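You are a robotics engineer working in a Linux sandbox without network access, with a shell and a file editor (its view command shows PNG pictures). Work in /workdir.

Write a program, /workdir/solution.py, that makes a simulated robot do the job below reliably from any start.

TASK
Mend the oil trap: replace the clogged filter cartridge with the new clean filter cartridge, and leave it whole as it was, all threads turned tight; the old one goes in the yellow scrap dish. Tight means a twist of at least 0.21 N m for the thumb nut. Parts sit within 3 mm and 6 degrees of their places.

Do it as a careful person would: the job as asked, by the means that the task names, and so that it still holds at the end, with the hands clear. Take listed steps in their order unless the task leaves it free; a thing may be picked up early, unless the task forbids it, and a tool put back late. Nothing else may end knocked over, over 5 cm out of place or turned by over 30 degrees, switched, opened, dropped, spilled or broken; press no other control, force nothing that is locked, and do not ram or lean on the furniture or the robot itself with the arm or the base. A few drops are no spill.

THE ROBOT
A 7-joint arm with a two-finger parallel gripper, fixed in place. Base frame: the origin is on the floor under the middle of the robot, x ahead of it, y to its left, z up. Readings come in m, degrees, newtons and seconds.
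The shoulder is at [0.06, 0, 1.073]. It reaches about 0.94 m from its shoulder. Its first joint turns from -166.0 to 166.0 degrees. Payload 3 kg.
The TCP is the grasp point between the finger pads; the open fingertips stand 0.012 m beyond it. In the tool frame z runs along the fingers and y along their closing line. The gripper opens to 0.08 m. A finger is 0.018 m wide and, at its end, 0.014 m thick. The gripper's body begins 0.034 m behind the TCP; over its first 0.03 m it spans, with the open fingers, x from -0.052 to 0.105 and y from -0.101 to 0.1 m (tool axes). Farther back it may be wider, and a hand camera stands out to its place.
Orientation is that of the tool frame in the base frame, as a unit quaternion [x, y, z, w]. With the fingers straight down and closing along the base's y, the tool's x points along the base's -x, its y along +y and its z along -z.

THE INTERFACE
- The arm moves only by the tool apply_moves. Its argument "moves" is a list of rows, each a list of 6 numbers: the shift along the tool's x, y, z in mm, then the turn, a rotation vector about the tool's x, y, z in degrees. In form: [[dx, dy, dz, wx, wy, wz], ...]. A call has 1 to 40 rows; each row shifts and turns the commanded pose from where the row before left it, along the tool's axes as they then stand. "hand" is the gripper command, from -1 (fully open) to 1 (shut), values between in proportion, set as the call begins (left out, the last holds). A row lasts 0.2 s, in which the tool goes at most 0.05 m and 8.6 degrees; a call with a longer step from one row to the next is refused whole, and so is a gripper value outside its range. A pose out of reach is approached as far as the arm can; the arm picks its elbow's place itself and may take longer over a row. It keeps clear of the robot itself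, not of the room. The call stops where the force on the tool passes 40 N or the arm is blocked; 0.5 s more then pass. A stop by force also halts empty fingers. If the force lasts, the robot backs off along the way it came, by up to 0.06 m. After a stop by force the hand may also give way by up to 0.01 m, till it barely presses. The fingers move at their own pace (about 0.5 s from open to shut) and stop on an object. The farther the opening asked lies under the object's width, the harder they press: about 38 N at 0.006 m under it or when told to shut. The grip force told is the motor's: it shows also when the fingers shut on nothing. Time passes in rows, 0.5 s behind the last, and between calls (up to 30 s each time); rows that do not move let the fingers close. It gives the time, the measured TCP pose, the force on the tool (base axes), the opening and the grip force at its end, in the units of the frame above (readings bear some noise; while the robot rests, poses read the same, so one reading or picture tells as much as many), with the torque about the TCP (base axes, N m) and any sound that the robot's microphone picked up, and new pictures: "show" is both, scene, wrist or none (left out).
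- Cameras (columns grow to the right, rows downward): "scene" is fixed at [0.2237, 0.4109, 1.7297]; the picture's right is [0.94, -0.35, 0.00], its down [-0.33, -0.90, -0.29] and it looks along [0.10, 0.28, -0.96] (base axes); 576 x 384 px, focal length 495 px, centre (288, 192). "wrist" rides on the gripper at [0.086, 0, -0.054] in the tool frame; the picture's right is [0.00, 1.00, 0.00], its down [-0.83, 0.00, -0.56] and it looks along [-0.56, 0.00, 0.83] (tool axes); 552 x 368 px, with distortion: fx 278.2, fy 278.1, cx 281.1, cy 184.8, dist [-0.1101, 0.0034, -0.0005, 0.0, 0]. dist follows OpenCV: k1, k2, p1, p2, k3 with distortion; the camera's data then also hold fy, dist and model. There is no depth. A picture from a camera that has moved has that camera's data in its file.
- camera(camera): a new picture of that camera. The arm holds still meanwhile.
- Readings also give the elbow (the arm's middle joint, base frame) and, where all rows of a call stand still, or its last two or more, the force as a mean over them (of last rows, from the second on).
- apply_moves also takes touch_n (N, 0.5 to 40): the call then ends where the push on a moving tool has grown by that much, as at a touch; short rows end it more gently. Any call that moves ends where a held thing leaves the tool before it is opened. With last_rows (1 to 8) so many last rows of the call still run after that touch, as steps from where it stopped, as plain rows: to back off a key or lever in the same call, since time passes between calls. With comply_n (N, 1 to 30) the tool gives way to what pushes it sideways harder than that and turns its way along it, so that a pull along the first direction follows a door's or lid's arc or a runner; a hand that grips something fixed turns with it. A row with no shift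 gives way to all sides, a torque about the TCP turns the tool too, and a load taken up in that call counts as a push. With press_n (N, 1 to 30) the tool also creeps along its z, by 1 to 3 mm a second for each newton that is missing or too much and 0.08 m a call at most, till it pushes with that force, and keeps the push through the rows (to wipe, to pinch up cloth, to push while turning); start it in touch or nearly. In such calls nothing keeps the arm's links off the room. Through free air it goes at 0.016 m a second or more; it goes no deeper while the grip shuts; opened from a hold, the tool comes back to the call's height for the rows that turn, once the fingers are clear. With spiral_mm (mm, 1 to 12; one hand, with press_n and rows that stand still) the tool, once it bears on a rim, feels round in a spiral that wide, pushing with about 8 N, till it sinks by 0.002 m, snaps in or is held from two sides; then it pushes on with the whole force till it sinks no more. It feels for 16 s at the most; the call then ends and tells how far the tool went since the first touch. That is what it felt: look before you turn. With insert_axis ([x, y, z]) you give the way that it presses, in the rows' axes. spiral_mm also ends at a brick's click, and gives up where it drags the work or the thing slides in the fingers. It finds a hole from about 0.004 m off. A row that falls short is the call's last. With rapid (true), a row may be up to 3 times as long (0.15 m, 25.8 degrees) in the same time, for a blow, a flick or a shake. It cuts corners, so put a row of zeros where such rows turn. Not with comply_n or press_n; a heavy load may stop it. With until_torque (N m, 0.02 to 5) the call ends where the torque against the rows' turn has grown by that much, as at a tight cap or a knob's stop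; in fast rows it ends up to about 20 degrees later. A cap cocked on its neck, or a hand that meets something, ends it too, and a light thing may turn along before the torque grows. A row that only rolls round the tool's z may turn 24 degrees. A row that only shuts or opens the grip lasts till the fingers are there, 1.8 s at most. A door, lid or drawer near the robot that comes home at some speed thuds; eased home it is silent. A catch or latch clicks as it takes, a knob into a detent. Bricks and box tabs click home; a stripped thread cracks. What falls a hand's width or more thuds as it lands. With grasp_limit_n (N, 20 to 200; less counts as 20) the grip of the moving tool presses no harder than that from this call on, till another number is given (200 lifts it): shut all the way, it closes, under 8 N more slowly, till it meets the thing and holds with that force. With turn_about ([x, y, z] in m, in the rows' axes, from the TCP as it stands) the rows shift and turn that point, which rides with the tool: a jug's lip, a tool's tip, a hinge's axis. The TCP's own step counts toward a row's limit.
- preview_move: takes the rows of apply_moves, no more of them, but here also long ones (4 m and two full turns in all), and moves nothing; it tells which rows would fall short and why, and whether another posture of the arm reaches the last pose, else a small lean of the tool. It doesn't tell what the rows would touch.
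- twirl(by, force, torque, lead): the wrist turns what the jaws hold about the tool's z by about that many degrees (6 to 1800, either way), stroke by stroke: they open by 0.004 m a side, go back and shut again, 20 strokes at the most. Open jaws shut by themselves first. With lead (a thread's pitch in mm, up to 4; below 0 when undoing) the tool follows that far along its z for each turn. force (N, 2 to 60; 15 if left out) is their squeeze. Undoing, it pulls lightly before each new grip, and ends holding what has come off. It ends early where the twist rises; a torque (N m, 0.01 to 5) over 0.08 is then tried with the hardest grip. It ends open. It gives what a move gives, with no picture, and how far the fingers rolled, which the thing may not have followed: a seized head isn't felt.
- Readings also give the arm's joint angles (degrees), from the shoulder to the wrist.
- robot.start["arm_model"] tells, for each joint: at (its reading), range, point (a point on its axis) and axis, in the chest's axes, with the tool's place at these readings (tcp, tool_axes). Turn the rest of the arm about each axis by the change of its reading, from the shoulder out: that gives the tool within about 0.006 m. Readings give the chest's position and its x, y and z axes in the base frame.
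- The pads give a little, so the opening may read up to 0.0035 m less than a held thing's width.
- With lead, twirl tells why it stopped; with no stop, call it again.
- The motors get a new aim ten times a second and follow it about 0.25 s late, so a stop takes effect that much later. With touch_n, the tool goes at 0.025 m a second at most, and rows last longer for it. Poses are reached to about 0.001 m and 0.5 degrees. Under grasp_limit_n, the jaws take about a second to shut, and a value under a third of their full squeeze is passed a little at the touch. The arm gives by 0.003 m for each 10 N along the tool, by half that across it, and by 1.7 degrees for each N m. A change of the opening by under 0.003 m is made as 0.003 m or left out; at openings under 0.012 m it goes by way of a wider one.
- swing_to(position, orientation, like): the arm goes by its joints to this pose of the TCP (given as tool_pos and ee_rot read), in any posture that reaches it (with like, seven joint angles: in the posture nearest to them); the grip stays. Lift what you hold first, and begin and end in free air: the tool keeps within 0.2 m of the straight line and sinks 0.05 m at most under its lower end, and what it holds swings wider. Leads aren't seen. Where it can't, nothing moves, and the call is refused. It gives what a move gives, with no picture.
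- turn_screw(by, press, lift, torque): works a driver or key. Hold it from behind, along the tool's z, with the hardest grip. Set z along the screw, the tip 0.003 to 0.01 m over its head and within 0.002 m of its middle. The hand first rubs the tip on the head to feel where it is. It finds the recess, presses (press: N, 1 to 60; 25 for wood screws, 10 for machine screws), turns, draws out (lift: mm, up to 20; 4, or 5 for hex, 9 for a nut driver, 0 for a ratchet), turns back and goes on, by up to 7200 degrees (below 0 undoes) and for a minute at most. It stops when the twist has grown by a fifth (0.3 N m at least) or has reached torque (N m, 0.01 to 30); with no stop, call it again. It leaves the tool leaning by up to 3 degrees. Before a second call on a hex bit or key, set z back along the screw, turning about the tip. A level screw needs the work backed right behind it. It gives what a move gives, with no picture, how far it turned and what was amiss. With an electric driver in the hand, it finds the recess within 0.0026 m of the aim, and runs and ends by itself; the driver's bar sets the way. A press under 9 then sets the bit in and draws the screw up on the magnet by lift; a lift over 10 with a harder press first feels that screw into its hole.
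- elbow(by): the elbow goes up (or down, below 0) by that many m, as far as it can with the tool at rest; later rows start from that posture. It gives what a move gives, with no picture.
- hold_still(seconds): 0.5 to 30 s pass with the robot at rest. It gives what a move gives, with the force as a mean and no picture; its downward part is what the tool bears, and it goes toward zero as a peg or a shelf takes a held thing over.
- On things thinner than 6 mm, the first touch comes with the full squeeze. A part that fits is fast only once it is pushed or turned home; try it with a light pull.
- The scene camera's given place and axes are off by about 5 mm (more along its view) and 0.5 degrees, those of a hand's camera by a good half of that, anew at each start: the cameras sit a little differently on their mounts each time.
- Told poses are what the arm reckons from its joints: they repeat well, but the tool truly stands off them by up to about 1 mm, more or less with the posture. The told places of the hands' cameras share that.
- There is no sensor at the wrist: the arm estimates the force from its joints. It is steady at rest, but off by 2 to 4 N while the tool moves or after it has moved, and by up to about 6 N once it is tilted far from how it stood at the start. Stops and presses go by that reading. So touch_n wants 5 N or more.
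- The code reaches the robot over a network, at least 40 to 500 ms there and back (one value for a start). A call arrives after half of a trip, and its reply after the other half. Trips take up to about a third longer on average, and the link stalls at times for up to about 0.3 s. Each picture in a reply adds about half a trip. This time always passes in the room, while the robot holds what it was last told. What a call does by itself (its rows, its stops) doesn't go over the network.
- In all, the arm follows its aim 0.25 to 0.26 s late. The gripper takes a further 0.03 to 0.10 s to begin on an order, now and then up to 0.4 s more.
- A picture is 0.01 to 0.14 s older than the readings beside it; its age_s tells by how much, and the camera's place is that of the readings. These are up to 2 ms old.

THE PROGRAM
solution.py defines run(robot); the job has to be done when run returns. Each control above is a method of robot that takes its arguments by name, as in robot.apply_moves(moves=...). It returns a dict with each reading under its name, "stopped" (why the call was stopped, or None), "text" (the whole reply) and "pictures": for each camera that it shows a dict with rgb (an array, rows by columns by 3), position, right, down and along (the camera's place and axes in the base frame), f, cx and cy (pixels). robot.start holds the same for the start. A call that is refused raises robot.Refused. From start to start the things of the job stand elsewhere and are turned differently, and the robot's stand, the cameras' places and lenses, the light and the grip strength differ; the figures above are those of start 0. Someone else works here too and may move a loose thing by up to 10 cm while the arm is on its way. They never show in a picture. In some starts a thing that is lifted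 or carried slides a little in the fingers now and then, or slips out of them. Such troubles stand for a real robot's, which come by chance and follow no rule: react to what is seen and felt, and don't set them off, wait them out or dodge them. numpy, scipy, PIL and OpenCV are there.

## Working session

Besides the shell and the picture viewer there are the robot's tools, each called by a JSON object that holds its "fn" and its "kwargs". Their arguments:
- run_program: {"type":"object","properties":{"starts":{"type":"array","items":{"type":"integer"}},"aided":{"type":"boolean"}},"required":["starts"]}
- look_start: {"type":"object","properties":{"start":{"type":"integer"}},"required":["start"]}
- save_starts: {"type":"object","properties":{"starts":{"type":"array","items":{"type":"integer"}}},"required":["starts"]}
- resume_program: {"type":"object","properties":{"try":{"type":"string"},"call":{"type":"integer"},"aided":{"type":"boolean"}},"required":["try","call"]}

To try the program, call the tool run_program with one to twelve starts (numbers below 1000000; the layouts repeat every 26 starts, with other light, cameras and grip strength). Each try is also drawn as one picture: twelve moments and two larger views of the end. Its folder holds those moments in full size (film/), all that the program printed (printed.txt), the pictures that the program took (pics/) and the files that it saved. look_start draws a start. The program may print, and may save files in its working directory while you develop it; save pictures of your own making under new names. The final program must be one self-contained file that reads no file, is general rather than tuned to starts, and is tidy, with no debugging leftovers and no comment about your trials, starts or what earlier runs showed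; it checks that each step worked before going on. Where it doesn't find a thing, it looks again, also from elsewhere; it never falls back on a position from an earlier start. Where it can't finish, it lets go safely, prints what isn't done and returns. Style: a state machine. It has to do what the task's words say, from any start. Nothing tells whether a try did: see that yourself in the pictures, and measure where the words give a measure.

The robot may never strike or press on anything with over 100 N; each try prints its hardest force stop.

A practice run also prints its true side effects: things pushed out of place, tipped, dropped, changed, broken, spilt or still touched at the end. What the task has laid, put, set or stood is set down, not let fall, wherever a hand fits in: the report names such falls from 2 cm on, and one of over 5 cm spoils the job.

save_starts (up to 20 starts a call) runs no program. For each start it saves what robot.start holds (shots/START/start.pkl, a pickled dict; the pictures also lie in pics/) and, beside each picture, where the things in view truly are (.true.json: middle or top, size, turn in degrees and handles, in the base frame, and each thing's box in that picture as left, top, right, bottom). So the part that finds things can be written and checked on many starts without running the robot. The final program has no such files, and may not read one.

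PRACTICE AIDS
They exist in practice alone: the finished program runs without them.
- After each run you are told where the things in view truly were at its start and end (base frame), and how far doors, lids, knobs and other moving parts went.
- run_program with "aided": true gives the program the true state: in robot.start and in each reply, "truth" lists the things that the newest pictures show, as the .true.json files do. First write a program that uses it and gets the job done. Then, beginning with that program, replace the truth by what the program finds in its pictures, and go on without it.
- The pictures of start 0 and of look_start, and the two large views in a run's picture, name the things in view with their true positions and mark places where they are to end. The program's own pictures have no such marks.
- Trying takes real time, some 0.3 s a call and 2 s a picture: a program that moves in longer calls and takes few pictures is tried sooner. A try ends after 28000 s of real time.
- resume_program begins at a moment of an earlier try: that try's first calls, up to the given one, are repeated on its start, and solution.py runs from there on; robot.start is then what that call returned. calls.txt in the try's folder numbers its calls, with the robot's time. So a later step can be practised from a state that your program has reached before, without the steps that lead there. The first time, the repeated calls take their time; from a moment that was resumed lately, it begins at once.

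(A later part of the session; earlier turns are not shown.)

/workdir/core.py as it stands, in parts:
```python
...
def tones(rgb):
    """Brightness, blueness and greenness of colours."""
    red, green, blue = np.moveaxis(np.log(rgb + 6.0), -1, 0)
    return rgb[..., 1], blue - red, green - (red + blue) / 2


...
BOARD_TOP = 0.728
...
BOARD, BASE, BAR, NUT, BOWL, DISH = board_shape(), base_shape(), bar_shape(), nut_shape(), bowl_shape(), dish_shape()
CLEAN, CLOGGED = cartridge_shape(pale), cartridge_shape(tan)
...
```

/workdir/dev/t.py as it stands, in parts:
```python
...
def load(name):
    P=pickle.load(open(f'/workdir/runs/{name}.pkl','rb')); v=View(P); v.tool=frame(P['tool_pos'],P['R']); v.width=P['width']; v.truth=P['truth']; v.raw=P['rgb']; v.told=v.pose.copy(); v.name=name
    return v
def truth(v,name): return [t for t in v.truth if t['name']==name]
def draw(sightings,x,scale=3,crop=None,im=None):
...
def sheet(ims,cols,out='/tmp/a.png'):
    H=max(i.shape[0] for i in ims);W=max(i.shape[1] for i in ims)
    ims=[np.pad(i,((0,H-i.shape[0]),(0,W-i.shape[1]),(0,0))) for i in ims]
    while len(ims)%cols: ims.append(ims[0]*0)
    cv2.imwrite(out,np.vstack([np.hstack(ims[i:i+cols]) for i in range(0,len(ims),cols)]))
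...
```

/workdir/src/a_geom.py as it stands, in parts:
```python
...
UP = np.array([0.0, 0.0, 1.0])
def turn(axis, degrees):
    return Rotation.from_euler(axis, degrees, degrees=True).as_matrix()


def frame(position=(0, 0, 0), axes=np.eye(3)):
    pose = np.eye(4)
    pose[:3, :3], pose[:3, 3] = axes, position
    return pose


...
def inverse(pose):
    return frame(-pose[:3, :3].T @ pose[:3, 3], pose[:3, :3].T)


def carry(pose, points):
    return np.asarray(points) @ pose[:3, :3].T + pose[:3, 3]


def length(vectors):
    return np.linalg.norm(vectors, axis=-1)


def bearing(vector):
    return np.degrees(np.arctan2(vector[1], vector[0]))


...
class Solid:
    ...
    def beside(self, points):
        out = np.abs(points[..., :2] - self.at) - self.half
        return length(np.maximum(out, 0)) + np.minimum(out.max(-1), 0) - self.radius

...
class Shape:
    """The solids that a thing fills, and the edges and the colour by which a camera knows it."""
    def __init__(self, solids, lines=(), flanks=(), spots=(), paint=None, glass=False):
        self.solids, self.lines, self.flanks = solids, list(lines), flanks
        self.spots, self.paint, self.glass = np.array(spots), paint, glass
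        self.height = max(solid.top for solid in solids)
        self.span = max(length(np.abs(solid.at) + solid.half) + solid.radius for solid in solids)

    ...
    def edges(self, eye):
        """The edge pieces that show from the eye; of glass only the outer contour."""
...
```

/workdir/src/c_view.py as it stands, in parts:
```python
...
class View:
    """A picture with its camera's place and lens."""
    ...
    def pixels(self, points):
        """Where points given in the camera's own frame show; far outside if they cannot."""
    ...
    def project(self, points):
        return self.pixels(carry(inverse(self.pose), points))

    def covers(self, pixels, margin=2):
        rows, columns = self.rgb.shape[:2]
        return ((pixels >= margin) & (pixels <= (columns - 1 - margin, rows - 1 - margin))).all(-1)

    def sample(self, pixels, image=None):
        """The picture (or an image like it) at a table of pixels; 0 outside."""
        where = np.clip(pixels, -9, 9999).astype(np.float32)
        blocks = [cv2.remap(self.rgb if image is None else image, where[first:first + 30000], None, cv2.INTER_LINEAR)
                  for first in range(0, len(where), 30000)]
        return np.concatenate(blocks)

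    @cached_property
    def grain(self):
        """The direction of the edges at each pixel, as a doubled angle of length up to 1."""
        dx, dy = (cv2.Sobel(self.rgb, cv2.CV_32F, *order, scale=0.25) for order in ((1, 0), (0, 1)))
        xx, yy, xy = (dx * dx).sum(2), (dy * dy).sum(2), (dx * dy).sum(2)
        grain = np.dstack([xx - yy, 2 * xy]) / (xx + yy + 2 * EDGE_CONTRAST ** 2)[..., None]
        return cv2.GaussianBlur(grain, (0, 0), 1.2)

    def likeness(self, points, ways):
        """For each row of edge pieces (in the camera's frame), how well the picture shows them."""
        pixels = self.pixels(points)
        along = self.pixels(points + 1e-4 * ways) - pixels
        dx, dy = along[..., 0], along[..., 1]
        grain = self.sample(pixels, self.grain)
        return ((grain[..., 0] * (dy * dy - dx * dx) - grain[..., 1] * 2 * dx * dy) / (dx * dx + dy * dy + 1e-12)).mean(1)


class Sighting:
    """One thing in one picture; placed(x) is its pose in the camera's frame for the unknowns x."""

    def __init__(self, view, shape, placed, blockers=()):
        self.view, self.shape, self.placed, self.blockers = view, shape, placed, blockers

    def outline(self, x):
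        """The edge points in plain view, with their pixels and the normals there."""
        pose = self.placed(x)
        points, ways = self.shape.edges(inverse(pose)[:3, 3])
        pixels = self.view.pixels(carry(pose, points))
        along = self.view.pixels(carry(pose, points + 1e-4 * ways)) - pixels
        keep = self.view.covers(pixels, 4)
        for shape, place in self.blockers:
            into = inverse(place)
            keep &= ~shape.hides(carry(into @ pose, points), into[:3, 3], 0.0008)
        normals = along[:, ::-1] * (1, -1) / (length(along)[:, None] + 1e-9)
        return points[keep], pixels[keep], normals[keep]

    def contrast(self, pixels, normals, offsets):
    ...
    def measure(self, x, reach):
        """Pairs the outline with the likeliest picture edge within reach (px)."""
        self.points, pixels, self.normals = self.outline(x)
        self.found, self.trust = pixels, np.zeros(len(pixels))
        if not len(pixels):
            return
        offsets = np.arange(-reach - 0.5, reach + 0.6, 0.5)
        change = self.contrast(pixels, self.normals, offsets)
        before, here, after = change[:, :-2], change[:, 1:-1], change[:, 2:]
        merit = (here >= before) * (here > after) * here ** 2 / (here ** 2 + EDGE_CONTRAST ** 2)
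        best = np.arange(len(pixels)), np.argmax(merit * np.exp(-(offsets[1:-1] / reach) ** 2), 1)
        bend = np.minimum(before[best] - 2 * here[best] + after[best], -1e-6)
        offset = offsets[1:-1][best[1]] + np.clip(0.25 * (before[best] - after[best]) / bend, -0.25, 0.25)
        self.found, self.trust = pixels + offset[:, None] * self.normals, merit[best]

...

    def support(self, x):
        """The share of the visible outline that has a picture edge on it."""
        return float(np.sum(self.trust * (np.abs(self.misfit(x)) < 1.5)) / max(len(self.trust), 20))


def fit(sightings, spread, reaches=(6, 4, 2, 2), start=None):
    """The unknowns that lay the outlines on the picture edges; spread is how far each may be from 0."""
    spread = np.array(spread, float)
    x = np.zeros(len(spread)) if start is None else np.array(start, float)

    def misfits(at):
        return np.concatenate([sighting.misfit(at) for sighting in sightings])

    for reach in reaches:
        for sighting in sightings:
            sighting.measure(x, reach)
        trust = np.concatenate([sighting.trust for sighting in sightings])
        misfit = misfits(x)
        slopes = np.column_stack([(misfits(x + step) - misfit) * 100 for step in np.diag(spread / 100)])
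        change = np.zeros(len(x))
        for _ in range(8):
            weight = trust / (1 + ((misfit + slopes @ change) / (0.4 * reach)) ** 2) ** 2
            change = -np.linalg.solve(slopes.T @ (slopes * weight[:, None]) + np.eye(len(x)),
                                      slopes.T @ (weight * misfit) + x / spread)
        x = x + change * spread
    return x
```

View /tmp/a.png

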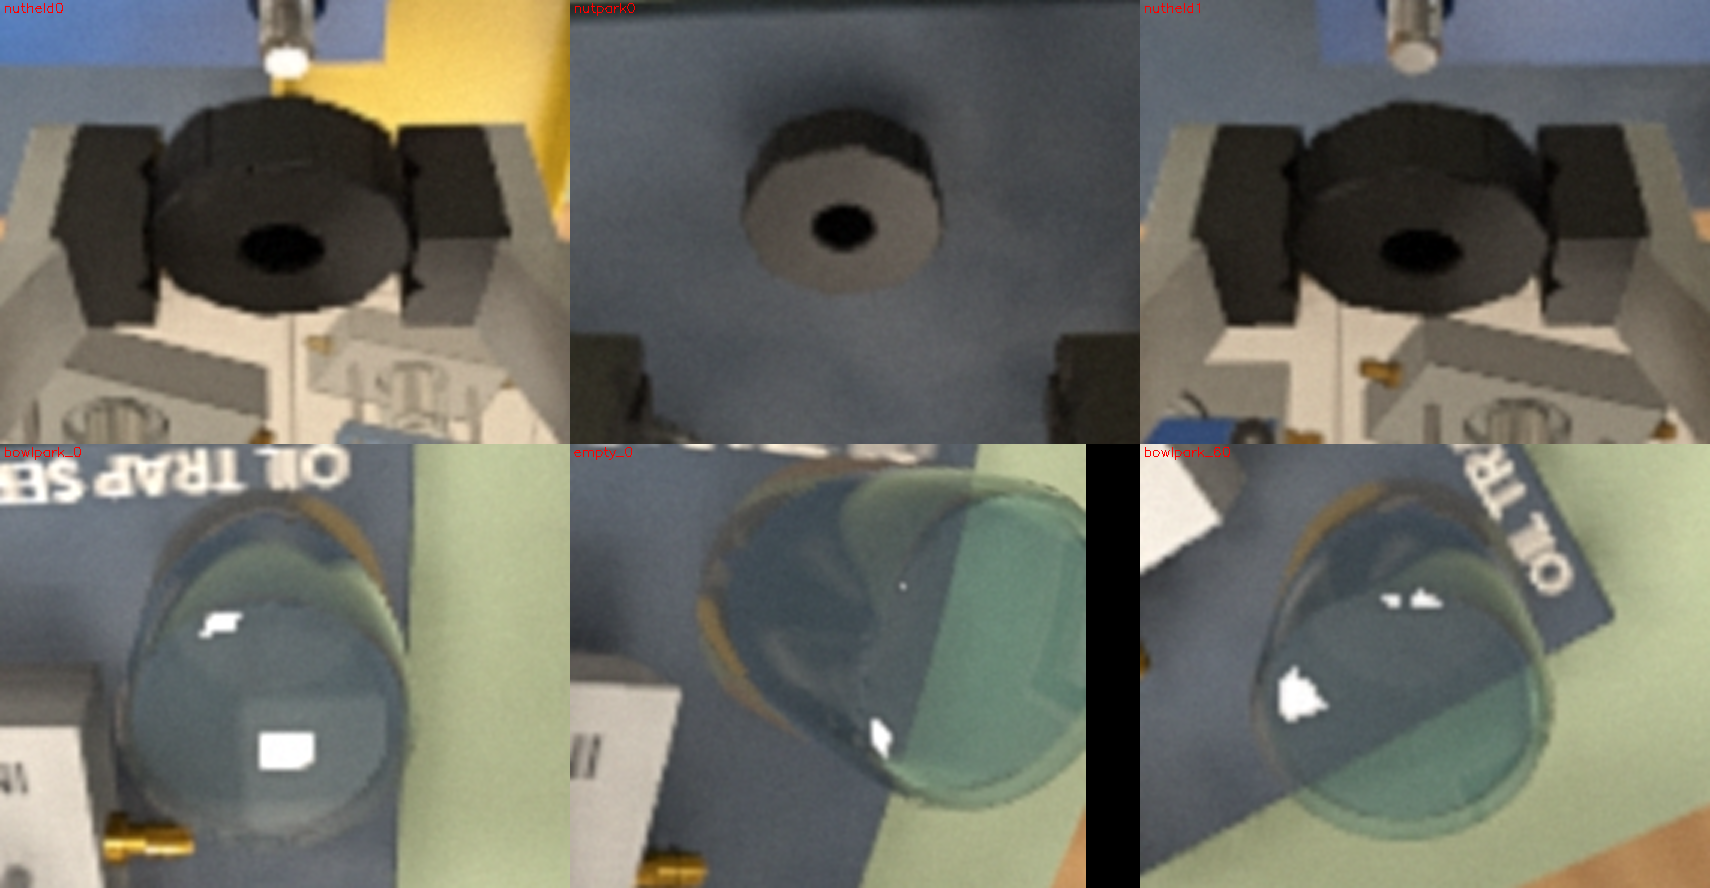

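```bash
cd /workdir; cat > src/d_find.py <<'E'


def spun(poses, degrees):
    """The poses, each turned about its own z by its angle."""
    turns = np.tile(np.eye(4), (len(poses), 1, 1))
    turns[:, :3, :3] = Rotation.from_rotvec(np.outer(degrees, UP), degrees=True).as_matrix()
    return poses @ turns


def carry_all(poses, points):
    return np.einsum("nij,pj->npi", poses[:, :3, :3], points, optimize=True) + poses[:, None, :3, 3]


def scatter(centre, reach, step, axes):
    """Poses on a level grid round a centre, in each of the given attitudes."""
    line = step * np.arange(-(reach // step), reach // step + 1)
    shifts = np.stack(np.meshgrid(line, line, 0), -1).reshape(-1, 3)
    places = centre + shifts[length(shifts) <= reach]
    poses = np.tile(np.eye(4), (len(places), len(axes), 1, 1))
    poses[:, :, :3, :3], poses[:, :, :3, 3] = axes, places[:, None]
    return poses.reshape(-1, 4, 4)


def likeliest(view, shape, poses, count=5, outlined=True):
    """Those of the poses at which the picture looks most like the shape, no two of them close together."""
    seen = inverse(view.pose) @ poses
    shown = view.covers(view.pixels(carry_all(seen, shape.middle[None])[:, 0]), 0)
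    poses, seen = poses[shown], seen[shown]
    if not len(poses):
        return []
    eyes = -np.einsum("nji,nj->ni", seen[:, :3, :3], seen[:, :3, 3])
    eye = np.median(eyes, 0)
    if shape.flanks:
        seen = spun(seen, bearing(eyes.T))
        eye = np.array([np.median(length(eyes[:, :2])), 0, eye[2]])
    score = np.ones(len(poses))
    if shape.paint:
        score = view.sample(view.pixels(carry_all(seen, shape.spots)), view.painted(shape.paint)).mean(1)
    if outlined:
        kept = np.argsort(-score)[:max(1, np.sum(score > 0.6 * score.max()))]
        points, ways = (part[::max(1, len(part) // 70)] for part in shape.edges(eye))
        poses, score = poses[kept], score[kept] * np.concatenate([
            view.likeness(carry_all(some, points), carry_all(some, ways) - some[:, None, :3, 3])
            for some in np.array_split(seen[kept], len(kept) // 5000 + 1)])
    found = []
    while len(found) < count and score.max() > 0:
        found.append(poses[score.argmax()])
        score[length(poses[:, :3, 3] - found[-1][:3, 3]) < shape.span / 4] = 0
    return found
E
python - <<'E'
import re
p='/workdir/src/c_view.py'; s=open(p).read()
s=s.replace('''    @cached_property
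    def grain''','''    def painted(self, paint):
        """How well each pixel's colour goes with a paint, from 0 to 1."""
        return paint(*tones(self.rgb)).astype(np.float32)

    @cached_property
    def grain''')
open(p,'w').write(s)
p='/workdir/src/a_geom.py'; s=open(p).read()
s=s.replace('''        self.span =''','''        self.middle = UP * self.height / 2
        self.span =''')
open(p,'w').write(s)
E
cat >> dev/t.py <<'E'
def shot(s,cam='scene'):
    d=pickle.load(open(f'/workdir/shots/{s}/start.pkl','rb')); P=d['pictures'][cam]; v=View(P); v.raw=P['rgb']; v.name=str(s)
    v.truth=json.load(open(glob.glob(f'/workdir/shots/{s}/pics/*{cam}*.true.json')[0]))['things']; return v
SHOTS=list(range(27))+[30,37,43,46,52,78,104,1004,5017,90001,777777]
E
cat > /tmp/e7.py <<'E'
import sys; sys.path.insert(0,'/workdir/dev')
from t import *
def settle(v,shape,pose,spread=(.01,.01,3),bl=(),reaches=(4,3,2)):
    I=inverse(v.pose)
    pl=lambda x: frame((x[0],x[1],0))@pose@frame(axes=turn('z',x[2]))
    s=Sighting(v,shape,lambda x:I@pl(x),[(a,I@b) for a,b in bl]); x=fit([s],spread,reaches)
    return s.support(x),pl(x),s,x
def best(v,shape,cands,**k):
    r=sorted([settle(v,shape,c,**k) for c in cands],key=lambda r:-r[0]); return r
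ims=[]
for s in SHOTS:
    v=shot(s); t0=time.time()
    ray=v.pose[:3,2]; c=v.pose[:3,3]+ray*(BOARD_TOP-v.pose[2,3])/ray[2]
    rough=likeliest(v,BOARD,scatter(c,0.6,0.02,[turn('z',a) for a in range(0,180,6)]),3,False)
    cands=[p for r in rough for p in likeliest(v,BOARD,scatter(r[:3,3],0.036,0.004,[r[:3,:3]@turn('z',a) for a in range(-8,9)]),1)]
    B=best(v,BOARD,cands); board=B[0][1]; t1=time.time()
    def onboard(P,m): return P[BOARD.solids[0].beside(carry(inverse(board),P[:,:3,3]))<m]
    T=best(v,BASE,likeliest(v,BASE,onboard(scatter(board[:3,3],0.3,0.005,[turn('z',a) for a in range(0,180,4)]),0.0)))
    t2=time.time()
    D=best(v,DISH,likeliest(v,DISH,onboard(scatter(board[:3,3],0.4,0.005,[turn('z',a) for a in range(0,180,5)]),0.1)));t3=time.time()
    C=best(v,CLEAN,likeliest(v,CLEAN,onboard(scatter(board[:3,3],0.4,0.004,[np.eye(3)]),0.1),8));t4=time.time()
    e=lambda R,n,k='centre': '%4.0f %s'%(1e3*length(R[0][1][:2,3]-truth(v,n)[0][k][:2]),np.round([r[0] for r in R[:3]],2)) if R else 'none'
    print(s,'board',np.round([b[0] for b in B],2),'trap',e(T,'oil trap base'),'dish',e(D,'yellow scrap dish','top'),'cart',e(C,'clean filter cartridge'),np.diff([t0,t1,t2,t3,t4]).round(1))
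    im=None
    for R in (B,T,D,C):
        if R: im=draw([R[0][2]],R[0][3],1,im=im)
    ims.append(im)
pickle.dump(ims,open('/tmp/ims.pkl','wb'))
E
python /tmp/e7.py
```

```text
0 board [0.94 0.79 0.45] trap    6 [0.98 0.68 0.6 ] dish    6 [0.98 0.78 0.74] cart   15 [0.83 0.78 0.76] [0.8 0.5 1.  0.2]
1 board [0.99 0.79 0.28] trap    6 [0.96 0.67 0.66] dish    4 [1.   0.68 0.66] cart    6 [0.96 0.96 0.96] [0.5 0.4 0.9 0.2]
2 board [0.9  0.88 0.46] trap   10 [0.97 0.82 0.75] dish   15 [0.94 0.73 0.72] cart    9 [0.94 0.94 0.94] [0.6 0.5 0.7 0.2]
3 board [0.99 0.83 0.56] trap    8 [0.98 0.86 0.69] dish    8 [0.99 0.72 0.72] cart    8 [0.91 0.91 0.91] [0.4 0.5 0.9 0.2]
4 board [0.97 0.65 0.64] trap   10 [0.98 0.72 0.65] dish    9 [0.97 0.67 0.66] cart    9 [0.92 0.91 0.91] [0.4 0.8 0.8 0.2]
5 board [0.88 0.68 0.34] trap    7 [1.   0.7  0.64] dish    5 [0.99 0.76 0.75] cart    7 [0.86 0.85 0.85] [0.5 0.5 0.9 0.2]
6 board [1.   0.71 0.65] trap    5 [0.93 0.74 0.67] dish    5 [1.   0.72 0.71] cart    5 [0.98 0.98 0.98] [0.5 0.6 0.9 0.2]
7 board [0.98 0.7  0.28] trap    7 [0.98 0.7  0.63] dish    6 [1.   0.69 0.69] cart    7 [0.97 0.97 0.97] [0.5 0.6 1.1 0.2]
8 board [0.99 0.66 0.49] trap    7 [0.89 0.65 0.63] dish    8 [1.   0.64 0.63] cart    8 [0.98 0.98 0.98] [0.5 0.4 1.1 0.2]
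9 board [1.   0.68 0.6 ] trap   11 [0.97 0.7  0.66] dish   11 [1.   0.71 0.59] cart    9 [0.97 0.97 0.97] [0.5 0.9 1.1 0.2]
10 board [0.98 0.76 0.7 ] trap    6 [0.88 0.74 0.64] dish   12 [1.   0.67 0.61] cart   10 [0.97 0.97 0.96] [0.4 0.4 0.7 0.2]
11 board [0.98 0.73 0.6 ] trap    5 [0.84 0.61 0.6 ] dish    4 [0.96 0.78 0.69] cart    6 [0.98 0.98 0.98] [0.5 0.4 0.7 0.2]
12 board [0.85 0.66 0.58] trap    8 [1.   0.77 0.75] dish    6 [0.95 0.66 0.6 ] cart    7 [0.94 0.94 0.93] [0.4 0.3 0.9 0.2]
13 board [0.96 0.69 0.49] trap   12 [0.97 0.81 0.78] dish   12 [1.   0.82 0.65] cart   10 [0.95 0.94 0.94] [0.5 0.3 0.9 0.2]
14 board [0.94 0.75 0.67] trap    8 [0.98 0.69 0.66] dish    7 [0.95 0.73 0.71] cart    8 [0.9 0.9 0.9] [0.4 0.4 1.1 0.2]
15 board [0.8  0.64 0.64] trap   11 [0.93 0.8  0.66] dish    8 [0.93 0.65 0.64] cart   10 [0.93 0.92 0.92] [0.4 0.6 0.9 0.2]
16 board [1.   0.75 0.7 ] trap   13 [0.98 0.8  0.63] dish   14 [1.   0.8  0.74] cart   15 [0.95 0.94 0.94] [0.4 0.6 1.  0.2]
17 board [0.99 0.74 0.37] trap    7 [0.99 0.73 0.69] dish    5 [1.  0.8 0.7] cart    9 [0.96 0.95 0.95] [0.4 0.6 1.  0.2]
18 board [0.99 0.64 0.47] trap   10 [0.98 0.66 0.65] dish   10 [0.99 0.68 0.65] cart   10 [0.85 0.84 0.84] [0.4 0.4 1.  0.2]
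19 board [0.91 0.71 0.7 ] trap   13 [0.99 0.72 0.71] dish   15 [0.99 0.75 0.65] cart   11 [0.93 0.93 0.93] [0.4 0.9 1.1 0.2]
20 board [0.99 0.75 0.6 ] trap    3 [0.91 0.76 0.73] dish    2 [1.   0.68 0.6 ] cart    4 [0.91 0.9  0.9 ] [0.4 0.4 1.2 0.2]
21 board [0.66 0.61 0.45] trap    9 [0.91 0.9  0.9 ] dish    6 [1.   0.81 0.66] cart    6 [0.96 0.96 0.95] [0.5 0.5 1.1 0.2]
22 board [1.   0.8  0.76] trap    5 [0.98 0.69 0.62] dish    7 [1.   0.64 0.6 ] cart    5 [0.97 0.97 0.97] [0.4 1.  1.1 0.2]
23 board [0.98 0.8  0.31] trap    9 [0.97 0.82 0.69] dish   12 [1.   0.79 0.73] cart    8 [0.9 0.9 0.9] [0.4 0.5 1.1 0.2]
24 board [0.99 0.8  0.64] trap    3 [0.99 0.67 0.64] dish    4 [0.94 0.67 0.66] cart    2 [0.9 0.9 0.9] [0.4 0.4 1.1 0.2]
25 board [0.95 0.66 0.29] trap    8 [0.97 0.72 0.67] dish   10 [0.93 0.75 0.67] cart    9 [0.95 0.95 0.95] [0.4 0.7 1.  0.2]
26 board [0.93 0.79 0.57] trap    6 [0.96 0.74 0.67] dish    9 [1.   0.81 0.75] cart   13 [0.84 0.82 0.69] [0.5 0.4 1.  0.2]
30 board [0.73 0.58 0.35] trap    6 [0.87 0.71 0.66] dish    6 [0.99 0.69 0.67] cart    6 [0.91 0.91 0.91] [0.4 0.4 1.1 0.2]
37 board [0.98 0.77 0.63] trap   10 [0.97 0.73 0.63] dish   10 [0.99 0.73 0.71] cart   10 [0.96 0.96 0.96] [0.5 0.9 1.1 0.2]
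43 board [0.85 0.67 0.47] trap    2 [0.9  0.72 0.7 ] dish    1 [1.   0.75 0.71] cart    6 [0.94 0.94 0.94] [0.5 0.4 1.  0.2]
46 board [0.98 0.84 0.54] trap    1 [0.92 0.75 0.73] dish    2 [1.   0.74 0.64] cart    2 [0.95 0.95 0.95] [0.7 0.7 1.  0.2]
52 board [1.   0.67 0.57] trap   11 [0.8  0.69 0.62] dish   12 [0.97 0.66 0.64] cart    8 [0.84 0.77 0.71] [0.4 0.3 0.8 0.2]
78 board [0.99 0.76 0.37] trap    2 [0.97 0.75 0.68] dish    3 [0.95 0.77 0.7 ] cart    5 [0.81 0.81 0.76] [0.6 0.4 1.  0.2]
104 board [1.   0.77 0.58] trap    6 [0.98 0.71 0.7 ] dish    5 [0.97 0.72 0.69] cart   17 [0.79 0.77 0.7 ] [0.6 0.3 0.8 0.2]
1004 board [0.84 0.7  0.57] trap   11 [0.99 0.75 0.67] dish   12 [0.87 0.78 0.72] cart   13 [0.97 0.97 0.97] [0.5 0.4 0.9 0.2]
5017 board [0.96 0.8  0.79] trap    9 [0.98 0.69 0.63] dish    7 [0.99 0.76 0.74] cart    9 [0.87 0.87 0.87] [0.5 0.3 1.  0.2]
90001 board [0.87 0.64 0.34] trap    3 [0.99 0.75 0.7 ] dish    4 [1.   0.61 0.59] cart    4 [0.97 0.97 0.97] [0.4 0.6 1.  0.2]
777777 board [0.99 0.68 0.6 ] trap    7 [0.97 0.68 0.65] dish    5 [0.97 0.7  0.66] cart    7 [0.98 0.98 0.98] [0.4 0.6 1.  0.2]
```

```bash
cd /workdir; python - <<'E'
p='/workdir/src/c_view.py'; s=open(p).read()
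a=s.index('    def likeness'); b=s.index('class Sighting')
s=s[:a]+'''    def likeness(self, points, ways):
        """How well the picture shows each of a table of edge pieces (in the camera's frame), from -1 to 1."""
        pixels = self.pixels(points)
        dx, dy = np.moveaxis(self.pixels(points + 1e-4 * ways) - pixels, -1, 0)
        grain = self.sample(pixels, self.grain)
        return (grain[..., 0] * (dy * dy - dx * dx) - grain[..., 1] * 2 * dx * dy) / (dx * dx + dy * dy + 1e-12)


'''+s[b:]
s=s.replace('''        return points[keep], pixels[keep], normals[keep]
''','''        self.share = keep.mean()
        return points[keep], ways[keep], pixels[keep], normals[keep]
''')
s=s.replace("self.points, pixels, self.normals = self.outline(x)","self.points, self.ways, pixels, self.normals = self.outline(x)")
a=s.index('    def support'); b=s.index('def fit(')
s=s[:a]+'''    def support(self, x):
        """How well the picture bears out the visible outline, up to 1."""
        if self.share < 0.25:
            return 0.0
        pose = self.placed(x)
        return float(self.view.likeness(carry(pose, self.points)[None], self.ways[None] @ pose[:3, :3].T).mean())


'''+s[b:]
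open(p,'w').write(s)
p='/workdir/src/d_find.py'; s=open(p).read()
s=s.replace("- some[:, None, :3, 3])\n","- some[:, None, :3, 3]).mean(1)\n")
open(p,'w').write(s)
p='/tmp/e7.py'; s=open(p).read()
s=s.replace("    e=lambda R","""    LY=Shape(CLEAN.solids,CLEAN.lines,CLEAN.flanks)
    t5=time.time()
    P=scatter(np.r_[C[0][1][:2,3],0.739],0.12,0.004,[turn('z',a)@turn('y',90) for a in range(0,360,12)])@frame((0,0,-0.025))
    P=P[((v.pose[:3,3]-P[:,:3,3])*P[:,:3,2]).sum(1)>0.025]
    L=best(v,LY,likeliest(v,LY,P,8),spread=(.01,.01,8)); print('   lying',(L[0][1]@[0,0,.025,1])[:2]-truth(v,'clean filter cartridge')[0]['centre'][:2],round(bearing(L[0][1][:3,2])),np.round([r[0] for r in L[:3]],2),round(time.time()-t5,1)) if s%26==0 or s<6 else 0
    e=lambda R""")
s=s.replace("in SHOTS:","in [0,1,2,3,4,5,11,15,18,21,26,30,52,78,104,5017]:")
open(p,'w').write(s)
E
python /tmp/e7.py
```

```text
   lying [-0.0052  0.0038] 180 [0.46 0.43 0.43] 0.6
0 board [0.78 0.55 0.14] trap    6 [0.7  0.39 0.37] dish    6 [0.89 0.64 0.48] cart    7 [0.29 0.27 0.26] [0.7 0.5 0.9 0.2]
   lying [0.0882 0.0836] -108 [0.38 0.37 0.36] 0.5
1 board [0.85 0.58 0.04] trap    6 [0.61 0.41 0.41] dish    4 [0.92 0.65 0.44] cart    6 [0.66 0.66 0.66] [0.5 0.4 1.1 0.2]
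   lying [-0.0055  0.0121] -120 [0.33 0.33 0.31] 0.5
2 board [0.82 0.7  0.15] trap   10 [0.74 0.43 0.41] dish   15 [0.82 0.68 0.59] cart    9 [0.64 0.64 0.64] [0.5 0.6 0.9 0.2]
   lying [ 0.0271 -0.0934] -84 [0.44 0.44 0.43] 0.6
3 board [0.82 0.61 0.46] trap    8 [0.74 0.52 0.4 ] dish    8 [0.89 0.57 0.44] cart    8 [0.78 0.78 0.78] [0.4 0.7 1.1 0.2]
   lying [-0.0042 -0.1153] -96 [0.42 0.39 0.37] 0.5
4 board [0.81 0.5  0.41] trap   10 [0.77 0.41 0.41] dish    9 [0.89 0.63 0.44] cart   10 [0.67 0.67 0.67] [0.5 0.9 1.  0.2]
   lying [ 0.0892 -0.0746] -96 [0.46 0.45 0.45] 0.5
5 board [0.66 0.44 0.11] trap    7 [0.76 0.47 0.44] dish    5 [0.89 0.57 0.5 ] cart    7 [0.78 0.78 0.78] [0.4 0.6 1.1 0.2]
11 board [0.8  0.5  0.31] trap    5 [0.48 0.41 0.39] dish    4 [0.86 0.7  0.42] cart    6 [0.6 0.6 0.6] [0.5 0.4 0.9 0.2]
15 board [0.64 0.38 0.37] trap   11 [0.58 0.39 0.36] dish    8 [0.81 0.47 0.45] cart   10 [0.64 0.64 0.64] [0.4 0.4 0.9 0.2]
18 board [0.79 0.45 0.28] trap   10 [0.73 0.4  0.38] dish   10 [0.89 0.54 0.53] cart   10 [0.54 0.54 0.53] [0.6 0.3 0.9 0.2]
21 board [0.52 0.5  0.27] trap    9 [0.65 0.51 0.49] dish    6 [0.87 0.65 0.47] cart    6 [0.6 0.6 0.6] [0.6 0.4 0.8 0.2]
   lying [-0.219   0.0504] 24 [0.44 0.44 0.39] 0.5
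26 board [0.78 0.53 0.27] trap    6 [0.62 0.38 0.32] dish    9 [0.86 0.53 0.51] cart  228 [0.24 0.24 0.21] [0.4 0.4 1.  0.2]
30 board [0.65 0.44 0.13] trap    6 [0.7  0.37 0.35] dish    6 [0.88 0.51 0.42] cart    6 [0.62 0.62 0.62] [0.4 0.4 1.1 0.2]
   lying [-0.184   0.3505] 180 [0.43 0.42 0.37] 0.5
52 board [0.81 0.46 0.32] trap   11 [0.57 0.38 0.38] dish   12 [0.86 0.62 0.44] cart  403 [0.24 0.24 0.23] [0.5 0.4 1.  0.2]
   lying [0.0014 0.0003] 180 [0.43 0.39 0.38] 0.5
78 board [0.8  0.48 0.09] trap    2 [0.7  0.4  0.35] dish    3 [0.9  0.65 0.47] cart    5 [0.33 0.33 0.29] [0.6 0.4 0.9 0.2]
   lying [-0.309   0.0123] -168 [0.42 0.42 0.41] 0.5
104 board [0.84 0.55 0.38] trap    6 [0.73 0.43 0.39] dish    5 [0.9  0.61 0.46] cart  220 [0.3  0.29 0.29] [0.5 0.3 1.  0.2]
5017 board [0.77 0.58 0.54] trap    9 [0.69 0.38 0.37] dish    7 [0.89 0.59 0.5 ] cart    9 [0.54 0.54 0.54] [0.6 0.4 1.  0.2]
```

```bash
cd /workdir; cat > /tmp/e8.py <<'E'
import sys; sys.path.insert(0,'/workdir/dev')
from t import *
ims=[]
for s in (0,26,52,78,104):
    v=shot(s); c=v.project(np.array(truth(v,'clean filter cartridge')[0]['centre'])).astype(int)
    ims.append(cv2.resize(v.raw[c[1]-30:c[1]+30,c[0]-30:c[0]+30,::-1],None,fx=5,fy=5,interpolation=cv2.INTER_CUBIC))
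for n in ('018_start0/survey0','018_start0/new0','018_start0/new1','018_start26/new2','018_start26/new0'):
    v=load(n); c=v.project(np.array(truth(v,'clean filter cartridge')[0]['centre'])).astype(int); print(c)
    c=np.clip(c,60,[490,300])
    ims.append(cv2.resize(v.raw[c[1]-60:c[1]+60,c[0]-60:c[0]+60,::-1],None,fx=2.5,fy=2.5,interpolation=cv2.INTER_CUBIC))
sheet(ims,5)
E
python /tmp/e8.py
```

```text
[105 206]
[279  89]
[252 139]
[281 154]
[281  87]
```

View /tmp/a.png

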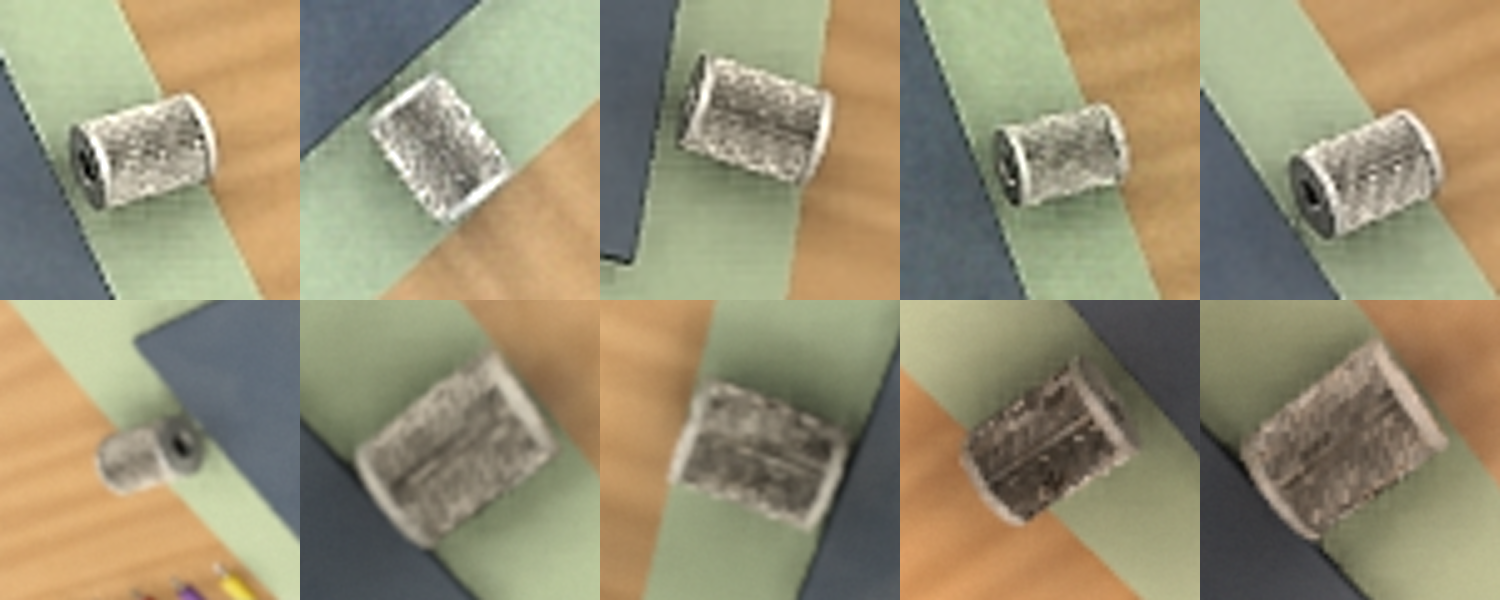

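```bash
cd /workdir; cat > /tmp/e9.py <<'E'
import sys; sys.path.insert(0,'/workdir/dev')
from t import *
def settle(v,shape,pose,spread=(.01,.01,3),bl=(),reaches=(4,3,2)):
    I=inverse(v.pose)
    pl=lambda x: frame((x[0],x[1],0))@pose@frame(axes=turn('z',x[2]))
    s=Sighting(v,shape,lambda x:I@pl(x),[(a,I@b) for a,b in bl]); x=fit([s],spread,reaches)
    return s.support(x),pl(x),s,x
def best(v,shape,cands,**k):
    r=sorted([settle(v,shape,c,**k) for c in cands],key=lambda r:-r[0]); return r
ims=[]
for s in range(26):
    v=shot(s)
    ray=v.pose[:3,2]; c=v.pose[:3,3]+ray*(BOARD_TOP-v.pose[2,3])/ray[2]
    rough=likeliest(v,BOARD,scatter(c,0.6,0.02,[turn('z',a) for a in range(0,180,6)]),3,False)
    cands=[p for r in rough for p in likeliest(v,BOARD,scatter(r[:3,3],0.036,0.004,[r[:3,:3]@turn('z',a) for a in range(-8,9)]),1)]
    B=best(v,BOARD,cands)[0][1]
    if B[:2,1]@B[:2,3]<0: B=B@frame(axes=turn('z',180))
    X,Y=np.meshgrid(np.arange(-.33,.33,.002),np.arange(.22,-.22,-.002))
    im=v.sample(v.project(carry(B,np.stack([X,Y,0*X],-1))),v.raw)[:,:,::-1].copy()
    q=carry(inverse(B),[[.06,0,0]])[0]; r=np.hypot(X-q[0],Y-q[1]); im[abs(r-0.785)<0.001]=(0,0,255)
    cv2.putText(im,str(s),(3,15),0,0.6,(0,0,255),2); ims.append(im)
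sheet(ims,5)
E
python /tmp/e9.py
```

```text
(no output)
```

View /tmp/a.png

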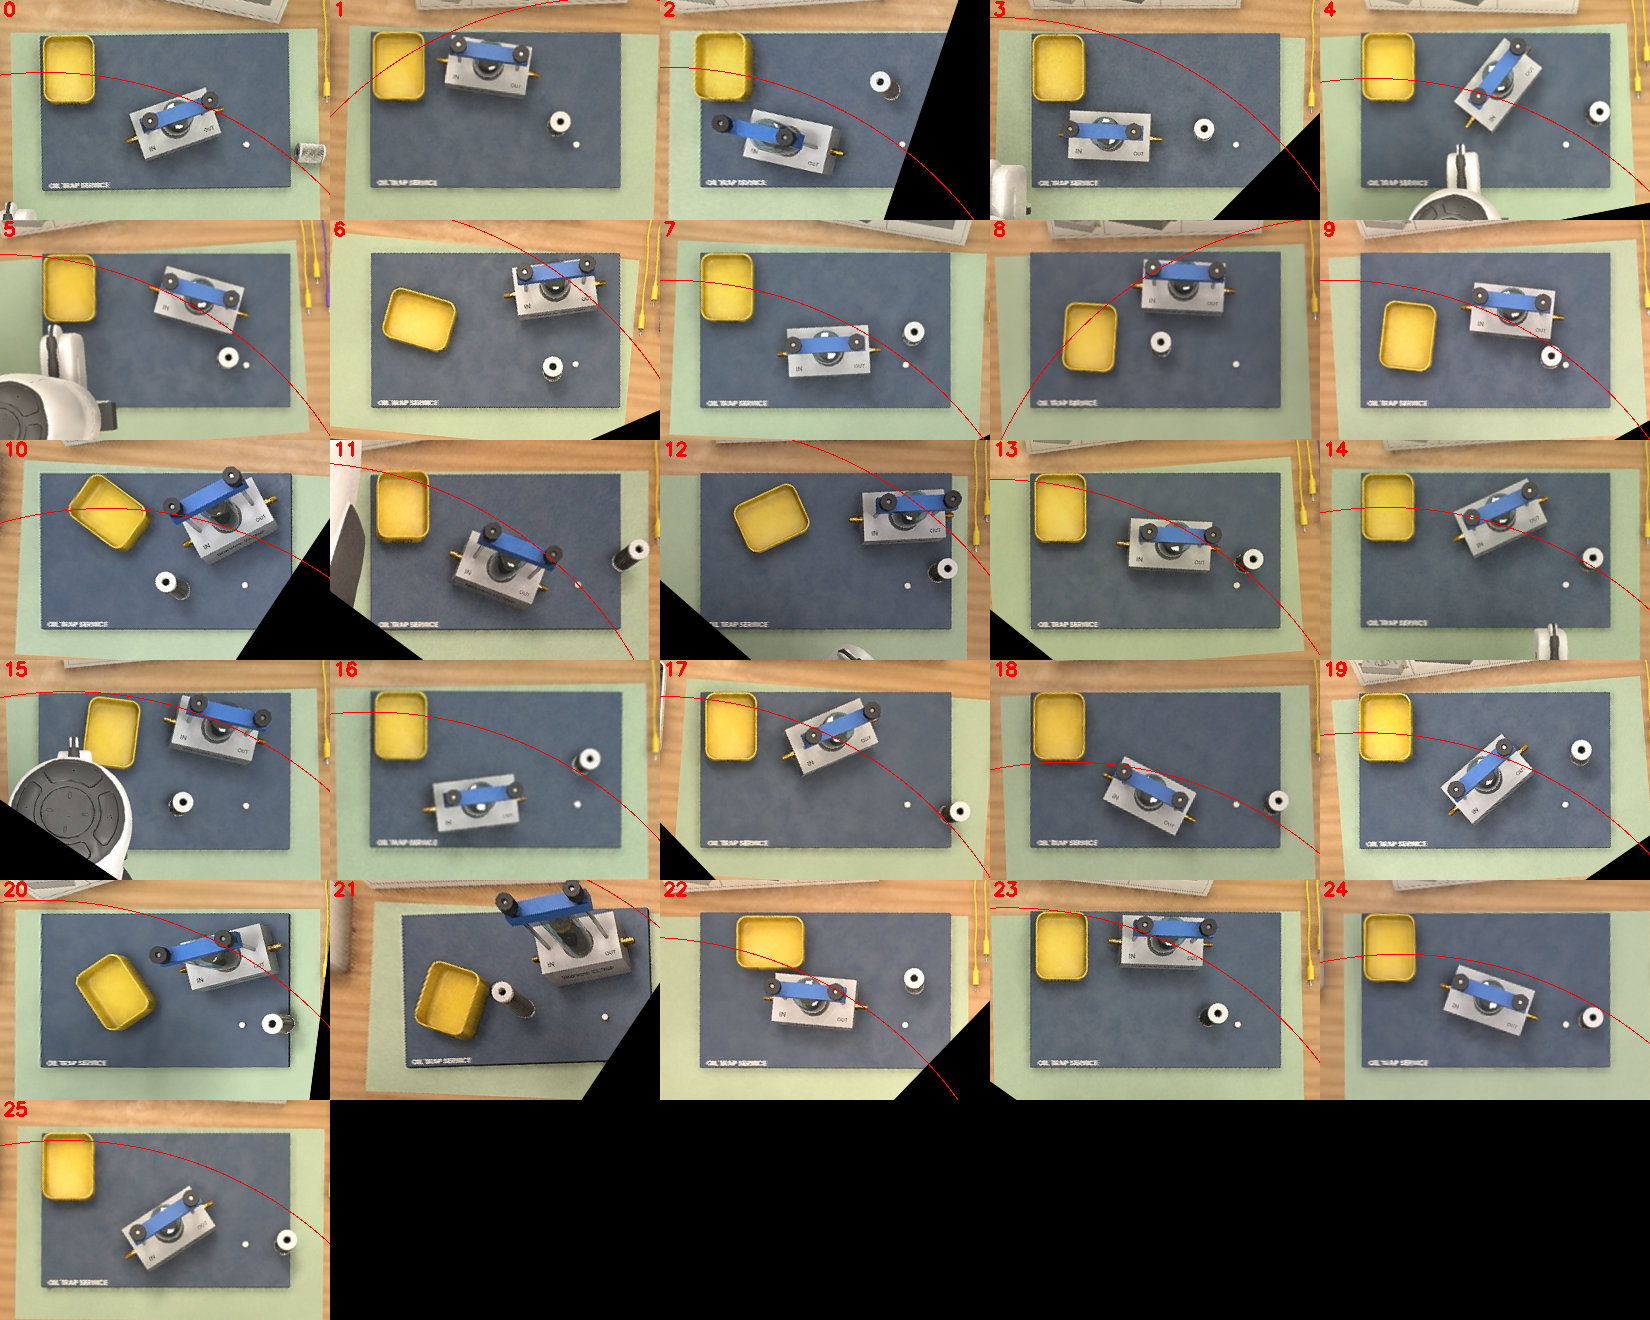

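```bash
cd /workdir
python - <<'E'
import pickle,glob
print({(tuple(d['chest position'])) for d in (pickle.load(open(f,'rb')) for f in glob.glob('/workdir/shots/*/start.pkl'))})
d=pickle.load(open('/workdir/shots/0/start.pkl','rb')); print(d.keys()); print(d['arm_model'])
E
grep -h -o "stopped[^|]*" runs/01*/log.txt | sed 's/[0-9.]\+/N/g' | sort | uniq -c | sort -rn | head -20; grep -h -i "preview\|fall short" runs/*/log.txt runs/*/printed.txt | head -5 | cut -c1-600
```

```text
{(0.0002, 0.0001, 1.0729), (-0.0001, -0.0001, 1.0731), (-0.0, 0.0001, 1.0728), (0.0, -0.0, 1.073), (-0.0001, -0.0, 1.0729), (-0.0003, 0.0002, 1.0731), (0.0001, 0.0001, 1.073), (-0.0002, -0.0002, 1.0731), (0.0001, 0.0, 1.0731), (-0.0, 0.0, 1.0729), (-0.0002, 0.0001, 1.0731), (-0.0, 0.0001, 1.0731), (0.0001, 0.0001, 1.0729), (0.0, -0.0001, 1.0729), (0.0002, -0.0, 1.0729), (0.0001, 0.0, 1.073), (-0.0, -0.0, 1.0728), (-0.0001, -0.0, 1.0732), (-0.0001, 0.0001, 1.0731), (0.0001, -0.0001, 1.0731), (-0.0002, 0.0, 1.0731), (0.0002, 0.0001, 1.0731), (0.0, 0.0001, 1.073), (0.0001, 0.0001, 1.0728), (0.0001, 0.0002, 1.0731), (0.0001, -0.0, 1.0729), (-0.0001, 0.0, 1.0731), (-0.0001, 0.0001, 1.073), (0.0, 0.0, 1.0731), (-0.0, -0.0001, 1.0731), (-0.0001, 0.0, 1.073), (-0.0002, -0.0002, 1.0732)}
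dict_keys(['stopped', 'text', 'time_s', 'tool_pos', 'ee_rot', 'wrist_force', 'moment', 'width', 'grip_force', 'joint angles', 'elbow', 'chest position', 'chest axes', 'pictures', 'arm_model'])
{'at': [75.59, -30.29, 8.42, 149.86, 4.84, 60.35, 80.38], 'range': [[-164.0, 164.0], [-99.0, 99.0], [-164.0, 164.0], [6.0, 174.0], [-164.0, 164.0], [-33.0, 179.0], [-209.0, 119.0]], 'point': [[0.06, 0.0, 0.0], [0.06, 0.0, 0.0], [0.0203, -0.1544, 0.2729], [0.0262, -0.0831, 0.314], [0.0813, 0.287, 0.1949], [0.0813, 0.287, 0.1949], [0.0959, 0.3736, 0.0877]], 'axis': [[0.0, 0.0, 1.0], [-0.9686, 0.2488, 0.0], [-0.1255, -0.4886, 0.8635], [-0.9896, 0.1236, -0.0739], [0.144, 0.8562, -0.4961], [-0.9862, 0.1656, -0.0005], [0.0003, -0.0017, -1.0]], 'slides': [False, False, False, False, False, False, False], 'tcp': [0.0959, 0.3735, -0.0123], 'tool_axes': [[-1.0, -0.0015, -0.0003], [-0.0015, 1.0, -0.0017], [0.0003, -0.0017, -1.0]]}
     13 stopped: the twist at the wrist rose to the torque asked for
      1 stopped in row N: the torque grew by the amount asked; the commanded pose is now the measured one
      1 stopped in row N: the force on the tool changed by as much as was asked; the commanded pose now lies on the row's line, as far along as the tool got
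{'stopped': None, 'text': 'would fall short: row 1 (row 1: joint 2 at its end (1 is at the shoulder); short by 0.102 m and 0.0 degrees; no clear posture reaches the last pose from here)', 'would fall short': 'row 1 (row 1: joint 2 at its end (1 is at the shoulder); short by 0.102 m and 0.0 degrees; no clear posture reaches the last pose from here)', 'truth': [{'name': 'oil trap base', 'centre': [0.285, 0.557, 0.787], 'size': [0.202, 0.092, 0.117], 'yaw': -1.0, 'tilt': 0, 'foot_top_z': [0.728, 0.845]}, {'name': 'clean filter cartridge', 'centre': [0.468, 0.573, 0.753], 'size': [0.038, 0.038, 0.
```

```bash
cd /workdir; cat runs/019_start3/solution.py | head -90; ls runs/014_start3 runs/019_start3 runs/011_start3| tr '\n' ' '
```

```text
import sys,time; sys.path.insert(0,'/workdir/dev')
from lib import *
def run(robot):
    a=Arm(robot); a.hand(0.04,n=2); a.sync()
    def nut():
        t=things(a,'thumb nut'); b=things(a,'oil trap base')[0]; bar=things(a,'clamp bar')[0]
        return f"nuts {[x['yaw'] for x in t]} {[x['foot_top_z'][0] for x in t]} bar {bar['tilt']} base {b['yaw']} {b['centre'][:2]}"
    N=[np.array(t['centre']) for t in things(a,'thumb nut')]
    def at(k,rel):
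        h=a.az(N[k])+rel
        a.hand(0.04); a.sync(); a.to_z(max(0.89,a.p[2])); a.go([N[k][0],N[k][1],0.89],h); a.pic(); a.to_z(0.8475,step=0.01)
    def tw(t,by=360):
        o=a.note(robot.twirl(by=by,lead=1.25,torque=t,force=15)); print(t,extra(o),nut(),o['time_s']); a.sync()
    at(1,-60); a.pic(name='seatB0'); a.go(a.c[0],a.c[1]+200); a.pic(name='seatB1'); a.go(a.c[0],a.c[1]-200)
    a.hand(0.0,n=2); a.go(a.c[0],a.c[1]+200,grasp_limit_n=200); print('B loosened',nut()); a.hand(0.04); a.pic(name='upB1'); a.go(a.c[0],a.c[1]-200); a.pic(name='upB0')
    at(0,120); tw(0.35); a.pic(name='lowA')
    at(1,120); tw(0.25); tw(0.35); tw(0.45); a.pic(name='highB')
    at(0,120); tw(0.35,90)
    at(0,0); a.hand(0.0,n=2)
    for i in range(14):
        o=a.go(a.c[0],a.c[1]+4,still=1,grasp_limit_n=200); print('  ',o['moment'][2],'h %.1f'%a.h,nut(),extra(o)[1:])
    a.hand(0.04); a.sync(); a.to_z(0.9)
runs/011_start3: bowlover.pkl calls.txt film film.png newheld.pkl newin.pkl newover.pkl pics printed.txt solution.py  runs/014_start3: barover.pkl bowlover.pkl calls.txt film film.png newin.pkl newover.pkl nutover.pkl pics printed.txt solution.py  runs/019_start3: calls.txt film film.png highB.pkl log.txt lowA.pkl pics printed.txt seatB0.pkl seatB1.pkl solution.py upB0.pkl upB1.pkl 
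```

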